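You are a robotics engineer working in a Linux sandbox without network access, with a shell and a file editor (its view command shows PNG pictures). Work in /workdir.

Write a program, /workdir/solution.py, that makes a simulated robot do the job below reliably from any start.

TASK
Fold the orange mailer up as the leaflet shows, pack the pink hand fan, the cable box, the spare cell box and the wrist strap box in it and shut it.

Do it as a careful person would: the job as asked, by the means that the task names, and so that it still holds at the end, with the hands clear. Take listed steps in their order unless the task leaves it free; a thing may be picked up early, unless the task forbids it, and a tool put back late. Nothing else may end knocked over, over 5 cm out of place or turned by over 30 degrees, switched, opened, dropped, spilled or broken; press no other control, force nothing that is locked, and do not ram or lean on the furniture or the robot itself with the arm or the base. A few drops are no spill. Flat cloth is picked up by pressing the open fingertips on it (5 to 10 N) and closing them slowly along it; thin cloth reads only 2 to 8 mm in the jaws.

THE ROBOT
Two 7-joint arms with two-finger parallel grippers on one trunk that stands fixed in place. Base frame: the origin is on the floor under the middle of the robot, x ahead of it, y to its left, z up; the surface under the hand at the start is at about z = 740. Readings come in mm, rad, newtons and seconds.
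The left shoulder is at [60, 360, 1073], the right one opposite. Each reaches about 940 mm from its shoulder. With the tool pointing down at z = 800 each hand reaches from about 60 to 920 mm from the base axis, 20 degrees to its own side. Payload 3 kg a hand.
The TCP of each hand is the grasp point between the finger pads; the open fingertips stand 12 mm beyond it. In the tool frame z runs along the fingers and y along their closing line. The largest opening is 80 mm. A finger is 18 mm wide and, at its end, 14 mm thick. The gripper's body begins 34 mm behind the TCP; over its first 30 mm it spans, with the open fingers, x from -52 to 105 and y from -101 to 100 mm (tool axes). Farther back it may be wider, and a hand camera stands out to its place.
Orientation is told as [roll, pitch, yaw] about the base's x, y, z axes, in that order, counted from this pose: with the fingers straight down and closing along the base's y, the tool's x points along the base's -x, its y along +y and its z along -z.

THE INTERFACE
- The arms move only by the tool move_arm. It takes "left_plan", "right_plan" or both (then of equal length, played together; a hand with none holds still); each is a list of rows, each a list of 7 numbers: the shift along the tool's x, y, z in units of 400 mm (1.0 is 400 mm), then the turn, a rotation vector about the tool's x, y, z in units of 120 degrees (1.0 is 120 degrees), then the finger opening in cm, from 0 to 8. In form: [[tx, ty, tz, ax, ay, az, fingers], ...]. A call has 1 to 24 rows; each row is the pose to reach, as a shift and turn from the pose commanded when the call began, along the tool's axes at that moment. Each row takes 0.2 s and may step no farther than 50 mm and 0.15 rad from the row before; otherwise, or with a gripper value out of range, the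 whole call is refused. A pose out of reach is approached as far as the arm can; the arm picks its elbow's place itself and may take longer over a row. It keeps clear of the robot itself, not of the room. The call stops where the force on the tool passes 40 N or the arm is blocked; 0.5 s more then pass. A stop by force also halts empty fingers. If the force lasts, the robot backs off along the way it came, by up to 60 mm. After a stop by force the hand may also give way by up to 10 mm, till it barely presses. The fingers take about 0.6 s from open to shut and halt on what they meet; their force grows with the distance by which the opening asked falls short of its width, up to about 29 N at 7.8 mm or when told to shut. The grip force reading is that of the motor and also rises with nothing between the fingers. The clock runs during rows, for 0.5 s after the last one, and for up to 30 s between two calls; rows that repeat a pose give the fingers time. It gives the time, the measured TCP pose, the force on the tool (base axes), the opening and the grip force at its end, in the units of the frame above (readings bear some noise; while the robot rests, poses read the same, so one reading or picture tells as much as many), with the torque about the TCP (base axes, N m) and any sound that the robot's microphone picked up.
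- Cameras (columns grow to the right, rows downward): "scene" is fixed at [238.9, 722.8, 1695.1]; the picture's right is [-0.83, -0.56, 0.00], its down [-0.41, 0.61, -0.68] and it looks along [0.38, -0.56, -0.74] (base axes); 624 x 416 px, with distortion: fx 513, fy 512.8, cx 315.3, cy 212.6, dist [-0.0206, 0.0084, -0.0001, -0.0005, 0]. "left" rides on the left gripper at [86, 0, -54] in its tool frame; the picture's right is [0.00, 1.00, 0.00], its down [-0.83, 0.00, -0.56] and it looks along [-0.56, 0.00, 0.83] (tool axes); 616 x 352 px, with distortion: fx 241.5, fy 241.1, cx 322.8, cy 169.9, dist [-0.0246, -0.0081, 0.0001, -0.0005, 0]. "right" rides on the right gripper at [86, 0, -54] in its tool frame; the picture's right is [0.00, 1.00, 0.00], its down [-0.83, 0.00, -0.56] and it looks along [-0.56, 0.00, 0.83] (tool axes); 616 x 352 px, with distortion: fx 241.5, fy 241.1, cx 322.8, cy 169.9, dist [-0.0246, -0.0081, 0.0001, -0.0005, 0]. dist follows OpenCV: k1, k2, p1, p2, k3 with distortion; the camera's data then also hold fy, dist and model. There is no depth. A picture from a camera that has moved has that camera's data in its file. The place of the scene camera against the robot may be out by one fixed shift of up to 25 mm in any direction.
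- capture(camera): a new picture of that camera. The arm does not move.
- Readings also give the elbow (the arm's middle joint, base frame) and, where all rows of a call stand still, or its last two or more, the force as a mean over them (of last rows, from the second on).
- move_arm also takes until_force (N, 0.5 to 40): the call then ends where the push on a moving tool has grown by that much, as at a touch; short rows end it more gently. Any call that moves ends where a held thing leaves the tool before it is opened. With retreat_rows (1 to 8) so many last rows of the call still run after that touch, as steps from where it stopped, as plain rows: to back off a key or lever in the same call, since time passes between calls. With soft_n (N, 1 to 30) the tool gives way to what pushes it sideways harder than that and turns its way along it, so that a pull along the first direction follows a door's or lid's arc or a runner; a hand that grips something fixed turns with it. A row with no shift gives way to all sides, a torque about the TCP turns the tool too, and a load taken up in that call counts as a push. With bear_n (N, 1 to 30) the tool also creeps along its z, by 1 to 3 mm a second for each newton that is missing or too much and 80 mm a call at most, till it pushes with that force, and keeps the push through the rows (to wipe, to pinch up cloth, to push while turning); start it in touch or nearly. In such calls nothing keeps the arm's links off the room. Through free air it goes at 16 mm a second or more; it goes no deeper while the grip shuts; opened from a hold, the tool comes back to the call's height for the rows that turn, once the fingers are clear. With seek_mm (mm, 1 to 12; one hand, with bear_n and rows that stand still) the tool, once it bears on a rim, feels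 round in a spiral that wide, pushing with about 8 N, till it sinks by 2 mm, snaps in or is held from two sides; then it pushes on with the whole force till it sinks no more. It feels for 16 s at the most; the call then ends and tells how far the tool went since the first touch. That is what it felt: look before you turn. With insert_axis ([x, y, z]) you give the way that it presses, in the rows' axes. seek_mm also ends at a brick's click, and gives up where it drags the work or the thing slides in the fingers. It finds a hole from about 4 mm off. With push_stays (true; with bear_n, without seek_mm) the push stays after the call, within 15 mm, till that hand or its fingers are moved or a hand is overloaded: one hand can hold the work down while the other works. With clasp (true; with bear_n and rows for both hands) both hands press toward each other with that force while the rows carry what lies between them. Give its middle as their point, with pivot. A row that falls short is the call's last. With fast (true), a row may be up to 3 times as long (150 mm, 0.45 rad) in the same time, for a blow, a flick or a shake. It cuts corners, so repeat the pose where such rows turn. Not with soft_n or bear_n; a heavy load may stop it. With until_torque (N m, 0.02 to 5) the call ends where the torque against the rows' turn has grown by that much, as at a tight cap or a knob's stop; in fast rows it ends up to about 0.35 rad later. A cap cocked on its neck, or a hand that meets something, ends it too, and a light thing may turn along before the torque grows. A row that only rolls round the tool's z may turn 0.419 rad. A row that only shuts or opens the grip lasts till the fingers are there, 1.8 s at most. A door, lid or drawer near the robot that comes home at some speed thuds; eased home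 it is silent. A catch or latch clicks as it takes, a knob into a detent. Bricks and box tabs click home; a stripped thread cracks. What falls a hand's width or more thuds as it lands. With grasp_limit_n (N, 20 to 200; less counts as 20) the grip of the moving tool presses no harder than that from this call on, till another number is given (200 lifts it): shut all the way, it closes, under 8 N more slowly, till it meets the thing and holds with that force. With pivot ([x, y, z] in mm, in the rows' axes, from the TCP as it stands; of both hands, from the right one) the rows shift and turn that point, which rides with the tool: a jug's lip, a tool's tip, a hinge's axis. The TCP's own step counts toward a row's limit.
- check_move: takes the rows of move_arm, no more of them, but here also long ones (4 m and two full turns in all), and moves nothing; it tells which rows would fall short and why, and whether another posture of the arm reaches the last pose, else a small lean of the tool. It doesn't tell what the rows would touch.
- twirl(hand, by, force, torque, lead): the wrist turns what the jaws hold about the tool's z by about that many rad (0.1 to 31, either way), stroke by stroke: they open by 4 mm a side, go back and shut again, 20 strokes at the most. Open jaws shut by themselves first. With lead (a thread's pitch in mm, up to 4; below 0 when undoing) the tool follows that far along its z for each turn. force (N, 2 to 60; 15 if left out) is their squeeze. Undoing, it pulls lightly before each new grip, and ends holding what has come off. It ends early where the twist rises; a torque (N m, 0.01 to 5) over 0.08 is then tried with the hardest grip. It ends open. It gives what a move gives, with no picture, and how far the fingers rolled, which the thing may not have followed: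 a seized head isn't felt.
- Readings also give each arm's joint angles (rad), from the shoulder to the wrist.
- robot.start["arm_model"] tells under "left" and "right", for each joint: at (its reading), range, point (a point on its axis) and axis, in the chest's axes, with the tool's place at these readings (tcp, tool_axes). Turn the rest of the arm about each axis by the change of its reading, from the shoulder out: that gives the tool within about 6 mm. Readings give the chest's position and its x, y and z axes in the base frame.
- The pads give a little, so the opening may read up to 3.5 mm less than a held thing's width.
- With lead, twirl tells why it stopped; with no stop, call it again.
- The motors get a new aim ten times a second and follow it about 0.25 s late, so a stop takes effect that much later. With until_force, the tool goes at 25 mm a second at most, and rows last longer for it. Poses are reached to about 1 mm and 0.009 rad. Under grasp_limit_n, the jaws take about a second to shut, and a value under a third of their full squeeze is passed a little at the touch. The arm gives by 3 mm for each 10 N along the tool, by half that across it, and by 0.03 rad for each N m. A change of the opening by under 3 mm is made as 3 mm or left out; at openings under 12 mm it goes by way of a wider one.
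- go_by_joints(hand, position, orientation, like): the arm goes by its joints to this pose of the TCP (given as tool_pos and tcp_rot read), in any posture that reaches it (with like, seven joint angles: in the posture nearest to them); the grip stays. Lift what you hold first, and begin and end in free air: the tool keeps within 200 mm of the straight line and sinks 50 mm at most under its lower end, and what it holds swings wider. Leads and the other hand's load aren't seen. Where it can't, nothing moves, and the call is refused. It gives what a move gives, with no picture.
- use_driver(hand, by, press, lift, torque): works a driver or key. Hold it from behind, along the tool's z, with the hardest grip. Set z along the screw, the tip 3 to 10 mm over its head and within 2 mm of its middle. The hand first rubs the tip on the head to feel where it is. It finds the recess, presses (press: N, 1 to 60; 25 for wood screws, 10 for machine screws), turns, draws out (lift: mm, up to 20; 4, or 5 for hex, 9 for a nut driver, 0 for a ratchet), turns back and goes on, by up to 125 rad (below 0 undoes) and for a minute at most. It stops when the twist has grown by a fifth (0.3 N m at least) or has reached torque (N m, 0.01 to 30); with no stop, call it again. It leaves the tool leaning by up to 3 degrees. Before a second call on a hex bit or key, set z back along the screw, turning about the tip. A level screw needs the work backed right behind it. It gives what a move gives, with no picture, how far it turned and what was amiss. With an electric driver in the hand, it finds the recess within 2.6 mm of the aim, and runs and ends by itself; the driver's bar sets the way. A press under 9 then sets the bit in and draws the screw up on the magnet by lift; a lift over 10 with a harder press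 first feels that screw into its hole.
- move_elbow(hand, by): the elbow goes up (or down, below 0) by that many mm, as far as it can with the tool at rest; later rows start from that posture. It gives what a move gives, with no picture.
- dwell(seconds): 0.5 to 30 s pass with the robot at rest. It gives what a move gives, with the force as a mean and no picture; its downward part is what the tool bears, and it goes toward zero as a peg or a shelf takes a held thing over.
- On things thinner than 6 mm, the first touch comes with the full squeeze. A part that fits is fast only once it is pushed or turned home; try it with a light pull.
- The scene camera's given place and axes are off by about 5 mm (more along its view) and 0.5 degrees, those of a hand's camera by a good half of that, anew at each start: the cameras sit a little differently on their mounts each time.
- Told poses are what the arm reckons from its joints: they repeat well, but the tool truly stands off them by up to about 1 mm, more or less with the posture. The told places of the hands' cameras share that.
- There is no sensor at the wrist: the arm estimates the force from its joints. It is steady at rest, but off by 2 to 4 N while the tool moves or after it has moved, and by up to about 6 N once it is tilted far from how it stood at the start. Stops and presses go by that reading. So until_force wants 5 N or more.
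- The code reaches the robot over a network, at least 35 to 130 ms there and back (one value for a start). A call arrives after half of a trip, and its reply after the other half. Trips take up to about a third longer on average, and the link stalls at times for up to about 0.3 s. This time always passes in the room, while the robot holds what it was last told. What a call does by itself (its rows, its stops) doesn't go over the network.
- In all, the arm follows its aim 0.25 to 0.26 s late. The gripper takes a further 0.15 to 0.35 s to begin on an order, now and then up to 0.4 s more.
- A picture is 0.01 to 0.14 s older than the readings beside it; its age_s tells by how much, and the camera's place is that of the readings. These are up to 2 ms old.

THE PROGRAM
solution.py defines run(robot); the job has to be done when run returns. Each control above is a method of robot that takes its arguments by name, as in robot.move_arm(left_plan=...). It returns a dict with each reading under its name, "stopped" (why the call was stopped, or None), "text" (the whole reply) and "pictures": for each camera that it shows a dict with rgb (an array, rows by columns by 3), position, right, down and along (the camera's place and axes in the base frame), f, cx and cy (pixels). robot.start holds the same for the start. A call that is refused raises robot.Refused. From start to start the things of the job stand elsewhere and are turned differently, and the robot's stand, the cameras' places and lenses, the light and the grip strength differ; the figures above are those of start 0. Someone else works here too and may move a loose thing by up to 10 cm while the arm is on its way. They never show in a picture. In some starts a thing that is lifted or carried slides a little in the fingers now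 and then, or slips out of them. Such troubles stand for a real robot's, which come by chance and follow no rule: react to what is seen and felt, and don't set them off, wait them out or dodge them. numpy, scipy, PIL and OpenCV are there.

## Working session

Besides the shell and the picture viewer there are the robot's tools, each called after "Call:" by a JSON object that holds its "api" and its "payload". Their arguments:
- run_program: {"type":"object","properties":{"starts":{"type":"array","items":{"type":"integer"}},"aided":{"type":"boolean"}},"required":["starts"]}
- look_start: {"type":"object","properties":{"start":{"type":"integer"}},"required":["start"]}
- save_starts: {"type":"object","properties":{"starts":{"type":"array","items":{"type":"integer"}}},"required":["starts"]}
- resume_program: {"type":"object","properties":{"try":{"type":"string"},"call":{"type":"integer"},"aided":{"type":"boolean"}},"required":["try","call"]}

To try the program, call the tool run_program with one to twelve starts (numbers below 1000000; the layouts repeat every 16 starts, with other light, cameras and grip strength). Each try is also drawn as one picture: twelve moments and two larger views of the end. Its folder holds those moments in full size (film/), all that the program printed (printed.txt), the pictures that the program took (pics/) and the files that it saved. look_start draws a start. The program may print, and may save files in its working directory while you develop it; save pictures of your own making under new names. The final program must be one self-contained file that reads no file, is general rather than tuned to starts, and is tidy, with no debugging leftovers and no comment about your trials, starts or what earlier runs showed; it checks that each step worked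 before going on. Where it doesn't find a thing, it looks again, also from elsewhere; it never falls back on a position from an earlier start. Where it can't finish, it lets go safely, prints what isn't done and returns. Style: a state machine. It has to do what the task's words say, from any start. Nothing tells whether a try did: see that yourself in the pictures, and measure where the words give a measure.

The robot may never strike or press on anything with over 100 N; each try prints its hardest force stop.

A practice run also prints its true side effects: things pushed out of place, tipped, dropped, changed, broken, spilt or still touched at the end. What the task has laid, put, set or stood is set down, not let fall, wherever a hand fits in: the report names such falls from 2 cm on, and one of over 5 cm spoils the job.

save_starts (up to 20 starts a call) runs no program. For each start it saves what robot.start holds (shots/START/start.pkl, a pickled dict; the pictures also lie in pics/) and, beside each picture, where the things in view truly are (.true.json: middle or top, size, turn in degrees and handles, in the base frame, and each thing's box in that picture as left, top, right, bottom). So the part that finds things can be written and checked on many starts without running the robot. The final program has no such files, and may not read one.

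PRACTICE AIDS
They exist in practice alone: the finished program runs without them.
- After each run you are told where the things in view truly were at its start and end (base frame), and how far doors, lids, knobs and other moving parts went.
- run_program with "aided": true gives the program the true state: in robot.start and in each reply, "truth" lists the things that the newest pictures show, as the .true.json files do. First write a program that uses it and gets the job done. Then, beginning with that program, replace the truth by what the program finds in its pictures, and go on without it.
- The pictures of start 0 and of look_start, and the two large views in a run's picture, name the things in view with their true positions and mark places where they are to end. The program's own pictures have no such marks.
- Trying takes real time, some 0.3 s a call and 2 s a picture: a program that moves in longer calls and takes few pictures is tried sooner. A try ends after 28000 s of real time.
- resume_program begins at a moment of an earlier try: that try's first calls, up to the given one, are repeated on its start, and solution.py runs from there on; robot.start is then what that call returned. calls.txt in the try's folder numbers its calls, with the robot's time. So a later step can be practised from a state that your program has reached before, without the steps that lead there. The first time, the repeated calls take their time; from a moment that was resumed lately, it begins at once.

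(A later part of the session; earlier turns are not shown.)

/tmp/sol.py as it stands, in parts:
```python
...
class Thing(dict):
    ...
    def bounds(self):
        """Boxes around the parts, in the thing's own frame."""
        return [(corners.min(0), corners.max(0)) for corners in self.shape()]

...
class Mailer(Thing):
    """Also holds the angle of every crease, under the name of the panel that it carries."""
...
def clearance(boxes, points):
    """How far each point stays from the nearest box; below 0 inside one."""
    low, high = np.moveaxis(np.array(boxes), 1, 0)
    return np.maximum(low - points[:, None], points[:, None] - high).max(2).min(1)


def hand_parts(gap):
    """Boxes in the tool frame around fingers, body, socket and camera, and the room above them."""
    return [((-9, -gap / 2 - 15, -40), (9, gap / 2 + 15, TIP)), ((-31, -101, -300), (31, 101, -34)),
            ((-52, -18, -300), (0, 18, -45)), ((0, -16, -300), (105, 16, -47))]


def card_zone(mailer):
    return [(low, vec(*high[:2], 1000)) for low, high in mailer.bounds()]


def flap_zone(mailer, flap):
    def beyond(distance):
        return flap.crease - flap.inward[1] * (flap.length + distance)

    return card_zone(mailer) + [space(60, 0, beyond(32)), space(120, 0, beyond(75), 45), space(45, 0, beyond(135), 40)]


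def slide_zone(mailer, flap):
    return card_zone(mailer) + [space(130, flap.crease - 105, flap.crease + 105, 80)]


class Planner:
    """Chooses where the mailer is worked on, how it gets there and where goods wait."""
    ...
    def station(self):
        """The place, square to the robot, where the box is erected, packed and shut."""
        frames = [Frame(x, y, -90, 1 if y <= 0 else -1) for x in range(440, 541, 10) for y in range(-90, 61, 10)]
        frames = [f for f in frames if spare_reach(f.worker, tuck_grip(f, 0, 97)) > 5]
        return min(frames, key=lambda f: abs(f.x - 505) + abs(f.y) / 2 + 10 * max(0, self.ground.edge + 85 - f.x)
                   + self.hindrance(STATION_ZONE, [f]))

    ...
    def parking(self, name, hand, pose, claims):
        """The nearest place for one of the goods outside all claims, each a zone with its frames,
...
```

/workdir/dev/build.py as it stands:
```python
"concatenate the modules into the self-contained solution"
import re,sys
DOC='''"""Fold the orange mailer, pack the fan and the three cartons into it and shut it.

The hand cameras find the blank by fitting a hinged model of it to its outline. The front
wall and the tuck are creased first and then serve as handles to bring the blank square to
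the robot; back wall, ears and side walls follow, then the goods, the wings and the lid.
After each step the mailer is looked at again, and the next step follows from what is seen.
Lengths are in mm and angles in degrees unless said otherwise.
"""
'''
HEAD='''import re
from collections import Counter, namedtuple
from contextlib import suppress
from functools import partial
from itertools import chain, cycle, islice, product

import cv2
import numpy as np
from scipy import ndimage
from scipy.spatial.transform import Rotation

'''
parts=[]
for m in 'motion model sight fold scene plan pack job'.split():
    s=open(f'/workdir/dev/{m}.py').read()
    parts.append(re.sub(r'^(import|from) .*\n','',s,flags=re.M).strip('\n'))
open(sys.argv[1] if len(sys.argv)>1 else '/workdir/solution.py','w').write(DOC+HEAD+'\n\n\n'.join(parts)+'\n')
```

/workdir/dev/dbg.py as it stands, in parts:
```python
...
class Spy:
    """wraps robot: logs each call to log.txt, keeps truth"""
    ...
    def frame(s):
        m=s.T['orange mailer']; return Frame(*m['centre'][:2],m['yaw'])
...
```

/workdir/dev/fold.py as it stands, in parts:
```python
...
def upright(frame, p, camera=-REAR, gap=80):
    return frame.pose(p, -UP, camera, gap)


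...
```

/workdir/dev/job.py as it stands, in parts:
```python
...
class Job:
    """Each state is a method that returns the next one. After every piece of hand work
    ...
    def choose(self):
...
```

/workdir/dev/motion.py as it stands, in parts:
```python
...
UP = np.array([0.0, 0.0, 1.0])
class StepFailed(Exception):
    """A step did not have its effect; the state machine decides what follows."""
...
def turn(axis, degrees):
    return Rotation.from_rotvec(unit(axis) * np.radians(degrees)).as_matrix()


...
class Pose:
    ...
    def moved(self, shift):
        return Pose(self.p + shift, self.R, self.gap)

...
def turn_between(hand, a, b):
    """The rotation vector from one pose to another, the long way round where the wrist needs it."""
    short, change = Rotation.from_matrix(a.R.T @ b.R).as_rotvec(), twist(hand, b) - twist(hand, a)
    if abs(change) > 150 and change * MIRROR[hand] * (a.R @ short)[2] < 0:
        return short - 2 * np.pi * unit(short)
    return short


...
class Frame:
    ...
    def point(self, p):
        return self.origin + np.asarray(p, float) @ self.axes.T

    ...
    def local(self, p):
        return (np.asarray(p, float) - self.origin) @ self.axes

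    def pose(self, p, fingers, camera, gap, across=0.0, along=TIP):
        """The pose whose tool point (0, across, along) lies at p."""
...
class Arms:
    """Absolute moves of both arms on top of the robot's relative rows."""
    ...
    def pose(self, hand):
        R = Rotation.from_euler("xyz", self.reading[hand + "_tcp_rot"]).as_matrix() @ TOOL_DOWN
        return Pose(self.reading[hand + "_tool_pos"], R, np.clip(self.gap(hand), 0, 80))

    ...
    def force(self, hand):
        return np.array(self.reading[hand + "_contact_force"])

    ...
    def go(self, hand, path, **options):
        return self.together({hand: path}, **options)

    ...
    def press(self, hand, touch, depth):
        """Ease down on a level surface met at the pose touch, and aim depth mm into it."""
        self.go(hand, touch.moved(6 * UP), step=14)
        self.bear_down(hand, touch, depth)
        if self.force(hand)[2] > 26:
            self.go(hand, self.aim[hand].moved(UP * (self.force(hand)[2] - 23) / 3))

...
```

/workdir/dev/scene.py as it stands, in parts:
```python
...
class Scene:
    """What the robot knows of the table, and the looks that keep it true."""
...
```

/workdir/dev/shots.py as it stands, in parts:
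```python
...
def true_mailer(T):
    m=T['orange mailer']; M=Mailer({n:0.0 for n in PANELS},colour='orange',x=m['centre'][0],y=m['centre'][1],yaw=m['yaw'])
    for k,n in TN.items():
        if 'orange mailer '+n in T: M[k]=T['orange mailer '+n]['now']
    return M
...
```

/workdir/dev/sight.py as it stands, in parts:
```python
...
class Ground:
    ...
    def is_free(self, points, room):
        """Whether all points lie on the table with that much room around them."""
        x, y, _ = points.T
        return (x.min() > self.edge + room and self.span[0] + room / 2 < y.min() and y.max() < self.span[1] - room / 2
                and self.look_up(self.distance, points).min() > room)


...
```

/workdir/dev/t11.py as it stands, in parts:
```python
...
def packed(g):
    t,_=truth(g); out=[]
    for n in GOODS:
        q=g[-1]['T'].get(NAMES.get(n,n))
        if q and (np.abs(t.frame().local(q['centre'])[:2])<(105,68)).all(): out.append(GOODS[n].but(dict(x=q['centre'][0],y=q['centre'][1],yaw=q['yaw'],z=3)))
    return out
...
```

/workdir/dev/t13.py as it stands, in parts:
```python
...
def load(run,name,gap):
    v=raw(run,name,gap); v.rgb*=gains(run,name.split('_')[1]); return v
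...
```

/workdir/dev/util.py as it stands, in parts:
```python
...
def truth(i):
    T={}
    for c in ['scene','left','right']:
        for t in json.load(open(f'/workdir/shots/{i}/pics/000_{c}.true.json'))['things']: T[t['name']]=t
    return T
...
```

```bash
cd /workdir; cat > solution.py <<'E'
import sys
sys.path.insert(0,'/workdir/dev')
from job import *
from dbg import Spy
from shots import true_mailer
def run(robot):
    spy=Spy(robot); arms=Arms(spy); spy.capture(camera='right'); spy.capture(camera='left'); f=spy.frame()
    def show(tag):
        spy.capture(camera='left'); T=spy.T
        print(tag,[T['orange mailer '+n]['now'] for n in('right wall top','right inner wall','left wall top')],np.round(f.local(arms.pose('right').p),1),np.round(arms.force('right')),T['orange mailer']['centre'])
    show('start')
    touch=upright(f,(108,-5,RIM),gap=0); way=[arms.aim['right'],upright(f,(280,-30,150),gap=0),touch.moved(40*UP)]
    cloud=true_mailer(spy.T).cloud(); room=[]
    for a,b in zip(way,way[1:]):
        for t in np.linspace(0,1,15):
            R=a.R@Rotation.from_rotvec(turn_between('right',a,b)*t).as_matrix()
            room.append(clearance(hand_parts(80),(cloud-a.p-t*(b.p-a.p))@R).min())
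    print('room',min(room))
    if min(room)<10: return
    arms.go('right',way[1:],step=20)
    for d in (4,7,10):
        arms.press('right',touch,d); show(d); arms.go('right',touch.moved(10*UP),step=5); show('off')
    arms.go('right',way[:0:-1])
E
```

```text
(no output)
```

Call:
{"api": "resume_program", "payload": {"try": "082_start7005", "call": 320, "aided": true}}

```text
start 7005: the program ran to its end; ended at 620 s after 20 calls; force stops 0; side effects: none; picture: runs/084_start7005/film.png
truly, at the start (base frame, mm): orange mailer middle [695.0, -172.0, 741.0], turned 66.0 degrees; pink hand fan middle [522.0, 263.0, 765.0], turned -37.0 degrees; orange mailer inside top [692.0, -170.0, 743.0], turned 66.0 degrees; cable box middle [438.0, -464.0, 750.0], turned -165.0 degrees; spare cell box middle [740.0, -499.0, 752.0], turned -100.0 degrees; wrist strap box middle [646.0, -516.0, 749.0], turned 93.0 degrees; orange mailer right back ear middle [656.0, 0.0, 741.0], turned to 0.0 degrees (shut 90.0, open 0.0); orange mailer right lid wing middle [553.0, 33.0, 741.0], turned to 0.0 degrees (shut 90.0, open 0.0); orange mailer left inner wall middle [602.0, -385.0, 741.0], turned to 0.0 degrees (shut 90.0, open 0.0); orange mailer left back ear middle [542.0, -259.0, 741.0], turned to 0.0 degrees (shut 90.0, open 0.0); orange mailer back wall middle [598.0, -129.0, 741.0], turned to -0.0 degrees (shut 90.0, open 0.0); orange mailer left lid wing middle [448.0, -206.0, 741.0], turned to 0.0 degrees (shut 90.0, open 0.0); orange mailer lid middle [502.0, -87.0, 741.0], turned to 0.0 degrees (shut 90.0, open 0.0); orange mailer right outer wall middle [756.0, -34.0, 741.0], turned to 0.0 degrees (shut 90.0, open 0.0); orange mailer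 left wall top middle [618.0, -348.0, 741.0], turned to 0.0 degrees (shut 90.0, open 0.0); orange mailer right wall top middle [772.0, 4.0, 741.0], turned to 0.0 degrees (shut 90.0, open 0.0)
truly, at the end (base frame, mm): orange mailer middle [504.0, -27.0, 741.0], turned -91.0 degrees; pink hand fan middle [633.0, 346.0, 765.0], turned -37.0 degrees; orange mailer inside top [508.0, -27.0, 743.0], turned -91.0 degrees; cable box middle [438.0, -464.0, 750.0], turned -165.0 degrees; spare cell box middle [740.0, -499.0, 752.0], turned -100.0 degrees; wrist strap box middle [646.0, -516.0, 749.0], turned 93.0 degrees; orange mailer right lid wing middle [571.0, -158.0, 885.0], turned to 0.2 degrees (shut 90.0, open 0.0); orange mailer right wall top middle [501.0, -137.0, 817.0], turned to 84.4 degrees (shut 90.0, open 0.0); orange mailer right outer wall middle [501.0, -140.0, 779.0], turned to 89.7 degrees (shut 90.0, open 0.0); orange mailer right inner wall middle [502.0, -133.0, 780.0], turned to 95.0 degrees (shut 90.0, open 0.0); orange mailer left lid wing middle [577.0, 103.0, 885.0], turned to 0.1 degrees (shut 90.0, open 0.0); orange mailer left wall top middle [506.0, 84.0, 817.0], turned to 89.4 degrees (shut 90.0, open 0.0); orange mailer lid middle [574.0, -28.0, 884.0], turned to 0.2 degrees (shut 90.0, open 0.0); orange mailer left outer wall middle [506.0, 87.0, 779.0], turned to 89.6 degrees (shut 90.0, open 0.0); orange mailer left back ear middle [544.0, 83.0, 778.0], turned to 89.6 degrees (shut 90.0, open 0.0); orange mailer left inner wall middle [506.0, 80.0, 780.0], turned to 90.1 degrees (shut 90.0, open 0.0)
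truly, parts that move: orange mailer right back ear turns from 90 (shut) to 0 (open) degrees: 0 at the start, 0 to 0 on the way, 0 at the end; orange mailer right lid wing turns from 90 (shut) to 0 (open) degrees: 0 at the start, 0 to 0.2 on the way, 0.2 at the end; orange mailer left inner wall turns from 90 (shut) to 0 (open) degrees: 0 at the start, 0 to 90.1 on the way, 90.1 at the end; orange mailer left back ear turns from 90 (shut) to 0 (open) degrees: 0 at the start, 0 to 89.6 on the way, 89.6 at the end; orange mailer back wall turns from 90 (shut) to 0 (open) degrees: -0 at the start, -0 to 89.3 on the way, 89.3 at the end; orange mailer left lid wing turns from 90 (shut) to 0 (open) degrees: 0 at the start, 0 to 0.1 on the way, 0.1 at the end; orange mailer lid turns from 90 (shut) to 0 (open) degrees: 0 at the start, 0 to 0.2 on the way, 0.2 at the end; orange mailer right outer wall turns from 90 (shut) to 0 (open) degrees: 0 at the start, 0 to 90 on the way, 89.7 at the end
start [81.5, 97.9, 89.4] [302.7  23.3 271.4] [-1.  2.  1.] [504.0, -26.0, 741.0]
room 19.8473560055413
4 [81.5, 97.9, 89.4] [107.2  -6.   90.5] [-0.  0. 11.] [504.0, -26.0, 741.0]
off [81.5, 97.9, 89.4] [107.3  -5.6 101. ] [-1.  0. -1.] [504.0, -26.0, 741.0]
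7 [81.5, 97.9, 89.4] [107.3  -6.   90.3] [-2. -2. 16.] [504.0, -26.0, 741.0]
off [81.5, 97.9, 89.4] [107.4  -5.9 101.1] [-0.  0. -1.] [504.0, -27.0, 741.0]
10 [84.9, 95.4, 89.4] [107.2  -5.9  89.9] [-1.  1. 23.] [504.0, -27.0, 741.0]
off [84.4, 95.0, 89.4] [107.2  -6.  100.7] [-1. -0. -0.] [504.0, -27.0, 741.0]
```

```bash
cd /workdir; python dev/build.py; cmp solution.py dev/old/solution_082.py && echo restored; grep -il "random" dev/*.py dev/old/*.py; cat dev/util.py | head -14; ls shots | wc -l; cd dev; python - <<'E'
from util import *
for i in range(16):
    T=truth(i); m=T['orange mailer']; l=T.get('mailer leaflet')
    print(i,m['centre'][:2],m['yaw'],l and (l['centre'][:2],l['yaw']),[T[n]['centre'][:2] for n in('pink hand fan','cable box','spare cell box','wrist strap box') if n in T])
E
```

```text
restored
import json,pickle,numpy as np,cv2
def truth(i):
    T={}
    for c in ['scene','left','right']:
        for t in json.load(open(f'/workdir/shots/{i}/pics/000_{c}.true.json'))['things']: T[t['name']]=t
    return T
def start(i): return pickle.load(open(f'/workdir/shots/{i}/start.pkl','rb'))
def project(p,P):
    P=np.asarray(P,float)-np.asarray(p['position'])
    z=P@np.asarray(p['along']); x=P@np.asarray(p['right'])/z; y=P@np.asarray(p['down'])/z
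    k1,k2,p1,p2,k3=p['dist']; r2=x*x+y*y
    bad=(z<=1)|(r2>3.2)
    s=1+k1*r2+k2*r2*r2+k3*r2**3
    xd=x*s+2*p1*x*y+p2*(r2+2*x*x); yd=y*s+p1*(r2+2*y*y)+2*p2*x*y
16
0 [472.0, -23.0] -72.0 None [[521.0, 294.0], [686.0, -324.0], [523.0, -380.0], [377.0, -296.0]]
1 [543.0, -7.0] -86.0 None [[473.0, 368.0], [439.0, -328.0], [602.0, -362.0], [810.0, -205.0]]
2 [527.0, -2.0] -83.0 None [[553.0, 292.0], [605.0, -384.0], [510.0, -324.0], [711.0, -302.0]]
3 [529.0, -70.0] -80.0 None [[519.0, 318.0], [405.0, -319.0], [495.0, -412.0], [686.0, -330.0]]
4 [568.0, -195.0] 26.0 None [[511.0, 243.0], [355.0, -462.0], [483.0, -420.0], [550.0, -507.0]]
5 [456.0, -127.0] -53.0 None [[479.0, 262.0], [478.0, -395.0], [384.0, -424.0], [610.0, -498.0]]
6 [535.0, -44.0] -117.0 None [[511.0, 290.0], [484.0, -512.0], [584.0, -453.0], [388.0, -394.0]]
7 [437.0, -15.0] -116.0 None [[506.0, 347.0], [532.0, -436.0], [432.0, -381.0], [533.0, -353.0]]
8 [449.0, -10.0] -107.0 None [[357.0, 358.0], [349.0, -369.0], [522.0, -360.0], [585.0, -467.0]]
9 [528.0, -112.0] 47.0 None [[613.0, 361.0], [598.0, -365.0], [684.0, -410.0], [705.0, -336.0]]
10 [533.0, 34.0] -73.0 None [[520.0, 448.0], [483.0, -345.0], [638.0, -340.0], [762.0, -208.0]]
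11 [523.0, -93.0] -105.0 None [[519.0, 312.0], [595.0, -372.0], [446.0, -511.0], [572.0, -454.0]]
12 [598.0, 13.0] -32.0 None [[634.0, 424.0], [476.0, -212.0], [567.0, -235.0], [692.0, -299.0]]
13 [695.0, -172.0] 66.0 None [[522.0, 263.0], [438.0, -464.0], [740.0, -499.0], [646.0, -516.0]]
14 [415.0, -29.0] -78.0 None [[422.0, 288.0], [707.0, -285.0], [678.0, -427.0], [438.0, -384.0]]
15 [503.0, -149.0] -69.0 None [[370.0, 307.0], [518.0, -533.0], [410.0, -436.0], [590.0, -476.0]]
```

```bash
cd /workdir/dev; cat > t18.py <<'E'
"dry run of the decisions on random layouts: t18.py first count"
import sys,glob,pickle,time,types
from job import *
def grounds():
    G={}
    for d in sorted(glob.glob('/workdir/runs/07[679]*')):
        G[int(d.split('start')[1])%16]=pickle.load(open(min(glob.glob(d+'/state*.pkl')),'rb'))['scene']['ground']
    return G
G=grounds()
def layout(seed):
    r=np.random.default_rng(seed); g=G[sorted(G)[seed%len(G)]]
    while True:
        yaw=r.uniform(-180,180); mid=vec(g.edge+r.uniform(140,300),r.uniform(-150,65),0); o=mid-turn(UP,yaw)@MIDDLE
        m=Mailer(dict.fromkeys(PANELS,0.0),colour='orange',x=o[0],y=o[1],yaw=yaw)
        if not 460<mid[0]<650 or clearance(card_zone(m),m.frame().local(g.obstacles)).min(initial=99)<15: continue
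        goods={}
        for n in GOODS:
            for _ in range(60):
                x,y=(r.uniform(g.edge+90,g.edge+280),r.uniform(240,450)) if 'fan' in n else (r.uniform(g.edge+45,g.edge+420),r.uniform(g.span[0]+45,g.span[0]+280))
                t=GOODS[n].but(dict(x=x,y=y,yaw=r.uniform(-40,40) if 'fan' in n else r.uniform(-180,180))); c=t.cloud()
                if g.is_free(c,8) and clearance(card_zone(m),m.frame().local(c)).min()>15 and all(clearance(q.bounds(),q.frame().local(c)).min()>22 for q in goods.values()): goods[n]=t; break
        if len(goods)==4: return g,m,goods
def dry(seed,hook=None):
    g,m,goods=layout(seed); job=Job.__new__(Job); sc=job.scene=Scene(None); job.expected,job.tries={},Counter()
    sc.ground,sc.mailer,sc.goods=g,m,goods; log=[f"{seed} edge{g.edge:.0f} ({m['x']:.0f},{m['y']:.0f},{m['yaw']:.0f})"]; bad=False
    job.station=Planner(sc).station()
    def room(zone,frames): return min(clearance(zone,f.local(g.obstacles)).min(initial=99) for f in frames)
    for k in range(40):
        try:
            s=job.choose()
            if hook: hook(job,s)
            if not isinstance(s,partial): log.append('GIVEUP'); bad=True; break
            n,a=s.func.__name__,s.args
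            if n=='raise_flap':
                d=room(flap_zone(m,a[0]),[m.frame()]); m[a[0].name]=84 if a[0].name=='front' else 65; log.append(a[0].name+'RL'[a[1]<0]+(f'!{d:.0f}' if d<0 else '')); bad|=d<-10
            elif n=='move_mailer':
                d=room(slide_zone(m,a[0]),a[2]); f=a[2][-1]; m.update(x=f.x,y=f.y,yaw=f.yaw); log.append('mv'+(f'!{d:.0f}' if d<0 else '')); bad|=d<-10
            elif n=='clear_away':
                hand,grip,pose=Planner(sc).grip(a[0])
                if not grip: raise StepFailed('no grip '+a[0])
                sc.goods[a[0]],_=Planner(sc).parking(a[0],hand,pose,a[1]+[(STATION_ZONE,[job.station]),(card_zone(m),[m.frame()])]); log.append('pk'+a[0][:2])
            elif n=='raise_back':
                m.update(back=89,front=89,lid=1,tuck=3,x=job.station.x,y=job.station.y,yaw=-90); m.update({(q,s):90 for q in SIDE_WALL for s in SIDES}); sc.latched=set(SIDES)
            elif n=='pack': sc.packed[a[0]]=sc.goods.pop(a[0]).but(dict(zip('xy',m.frame().point((0,30,0)))))
            elif n=='turn_wing': break
            else: log.append(n)
        except StepFailed as e: log.append('FAIL '+str(e)); bad=True; break
    return bad,' '.join(log)
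if __name__=='__main__':
    a,n=map(int,sys.argv[1:3])
    for seed in range(a,a+n):
        t=time.process_time(); bad,o=dry(seed); print('BAD' if bad else 'ok',o,f'{time.process_time()-t:.0f}s',flush=True)
E
export OMP_NUM_THREADS=1; timeout 540 python t18.py 0 100 > /tmp/d1.txt 2>&1 & timeout 540 python t18.py 100 100 > /tmp/d2.txt 2>&1; wait; cat /tmp/d1.txt /tmp/d2.txt | cut -d' ' -f1 | sort | uniq -c; grep -hv ^ok /tmp/d1.txt /tmp/d2.txt | cut -c1-170 | head -50
```

```text
      2 
      2 /workdir/dev/t18.py:7:
     41 BAD
    159 ok
/workdir/dev/t18.py:7: DeprecationWarning: Pickle, copy, and deepcopy support will be removed from itertools in Python 3.14.
  G[int(d.split('start')[1])%16]=pickle.load(open(min(glob.glob(d+'/state*.pkl')),'rb'))['scene']['ground']
BAD 0 edge345 (573,-180,49) pksp frontR tuckL FAIL the mailer can't be brought into reach 2s
BAD 9 edge345 (574,20,133) frontL!-34 mv tuckR mv 1s
BAD 13 edge350 (671,63,131) frontL!-53 tuckR mv pkha 1s
BAD 19 edge295 (555,-143,-29) frontR tuckL!-43 pkca mv pkha pksp 3s
BAD 26 edge400 (659,-110,75) tuckL FAIL there is no free spot for the spare cell box 2s
BAD 38 edge345 (520,-54,-5) frontR FAIL there is no free spot for the hand fan 2s
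BAD 40 edge250 (432,-74,-47) tuckL!-42 pksp mv frontR mv pkha 5s
BAD 42 edge400 (669,43,99) tuckR mv frontL FAIL no grip cable box 1s
BAD 46 edge300 (630,-174,44) pkca frontR tuckL FAIL the mailer can't be brought into reach 2s
BAD 48 edge345 (542,-84,-40) frontR tuckL!-37 mv pkha 2s
BAD 52 edge245 (548,8,161) frontL!-40 tuckR mv pkha pksp 3s
BAD 59 edge350 (653,-175,32) frontR pkha tuckL FAIL the mailer can't be brought into reach 2s
BAD 60 edge400 (492,-165,-63) FAIL the mailer can't be brought into reach 1s
BAD 61 edge350 (616,49,75) FAIL the mailer can't be brought into reach 1s
BAD 70 edge345 (561,-124,-43) frontR tuckL!-45 mv 1s
BAD 74 edge400 (660,42,142) frontL tuckR FAIL the mailer can't be brought into reach 0s
BAD 77 edge350 (636,-84,103) FAIL the mailer can't be brought into reach 1s
BAD 92 edge400 (587,-122,36) frontR tuckL FAIL the mailer can't be brought into reach 0s
BAD 99 edge295 (528,-99,2) pkca pkwr frontR FAIL there is no free spot for the hand fan 3s
/workdir/dev/t18.py:7: DeprecationWarning: Pickle, copy, and deepcopy support will be removed from itertools in Python 3.14.
  G[int(d.split('start')[1])%16]=pickle.load(open(min(glob.glob(d+'/state*.pkl')),'rb'))['scene']['ground']
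BAD 110 edge300 (547,57,155) frontL!-24 tuckR mv pkha pksp 3s
BAD 114 edge400 (621,-65,82) frontR mv tuckL FAIL the mailer can't be brought into reach 1s
BAD 115 edge295 (542,-145,45) frontR mv tuckL FAIL the mailer can't be brought into reach 1s
BAD 119 edge250 (523,83,164) frontL!-39 tuckR mv pkha 2s
BAD 121 edge345 (527,-159,-20) frontR pkha tuckL!-17 mv 1s
BAD 123 edge350 (552,-127,66) frontR mv tuckL FAIL the mailer can't be brought into reach 1s
BAD 125 edge350 (616,-31,127) frontL!-10 pkha mv tuckR mv 3s
BAD 128 edge345 (610,-89,57) frontR tuckL FAIL the mailer can't be brought into reach 0s
BAD 129 edge345 (483,-1,-42) frontR pkha tuckL!-37 mv 2s
BAD 132 edge245 (559,25,138) frontL!-55 pksp mv!-9 tuckR mv 3s
BAD 135 edge250 (503,87,147) pkha frontL!-29 mv tuckR mv 3s
BAD 136 edge250 (481,-82,-46) frontR tuckL!-51 mv pkha pksp 3s
BAD 137 edge345 (575,-21,129) frontL!-18 pkca mv tuckR mv pkha 4s
BAD 138 edge400 (615,-167,54) FAIL there is no free spot for the cable box 1s
BAD 139 edge350 (553,-171,-30) pkca pkwr frontR tuckL!-21 mv pkha 4s
BAD 143 edge245 (504,8,165) frontL!-11 pkca tuckR pkwr mv pkha pksp 4s
BAD 158 edge300 (576,36,169) frontL!-17 tuckR mv!-10 pkha 2s
BAD 183 edge250 (552,54,163) frontL!-31 tuckR mv pkha pkca 3s
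BAD 192 edge345 (632,-180,57) frontR tuckL FAIL the mailer can't be brought into reach 0s
BAD 195 edge295 (476,-132,-72) FAIL the mailer can't be brought into reach 1s
BAD 197 edge295 (584,76,156) frontL!-38 tuckR mv!-12 pkha 2s
BAD 198 edge345 (673,-113,107) FAIL the mailer can't be brought into reach 1s
```

```bash
cd /workdir; wc -l dev/*.py solution.py
```

```text
    35 dev/arm.py
    28 dev/build.py
    87 dev/dbg.py
     2 dev/ed.py
    10 dev/ends.py
     8 dev/exp_latch.py
    24 dev/exp_walk.py
   464 dev/fold.py
    12 dev/inside.py
   177 dev/job.py
    18 dev/kin.py
    20 dev/latch.py
    11 dev/lay.py
   127 dev/model.py
    12 dev/mont.py
   280 dev/motion.py
   126 dev/pack.py
   157 dev/plan.py
   111 dev/scene.py
    33 dev/shape.py
    45 dev/shots.py
   280 dev/sight.py
    14 dev/st.py
    13 dev/t1.py
    19 dev/t10.py
    31 dev/t11.py
    16 dev/t12.py
    25 dev/t13.py
    10 dev/t14.py
    19 dev/t15.py
    29 dev/t16.py
    16 dev/t17.py
    52 dev/t18.py
    16 dev/t2.py
    18 dev/t3.py
     7 dev/t4.py
    24 dev/t5.py
     6 dev/t6.py
    10 dev/t7.py
    12 dev/t8.py
    11 dev/t9.py
    26 dev/util.py
    64 dev/wrap.py
  1730 solution.py
  4235 total
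```

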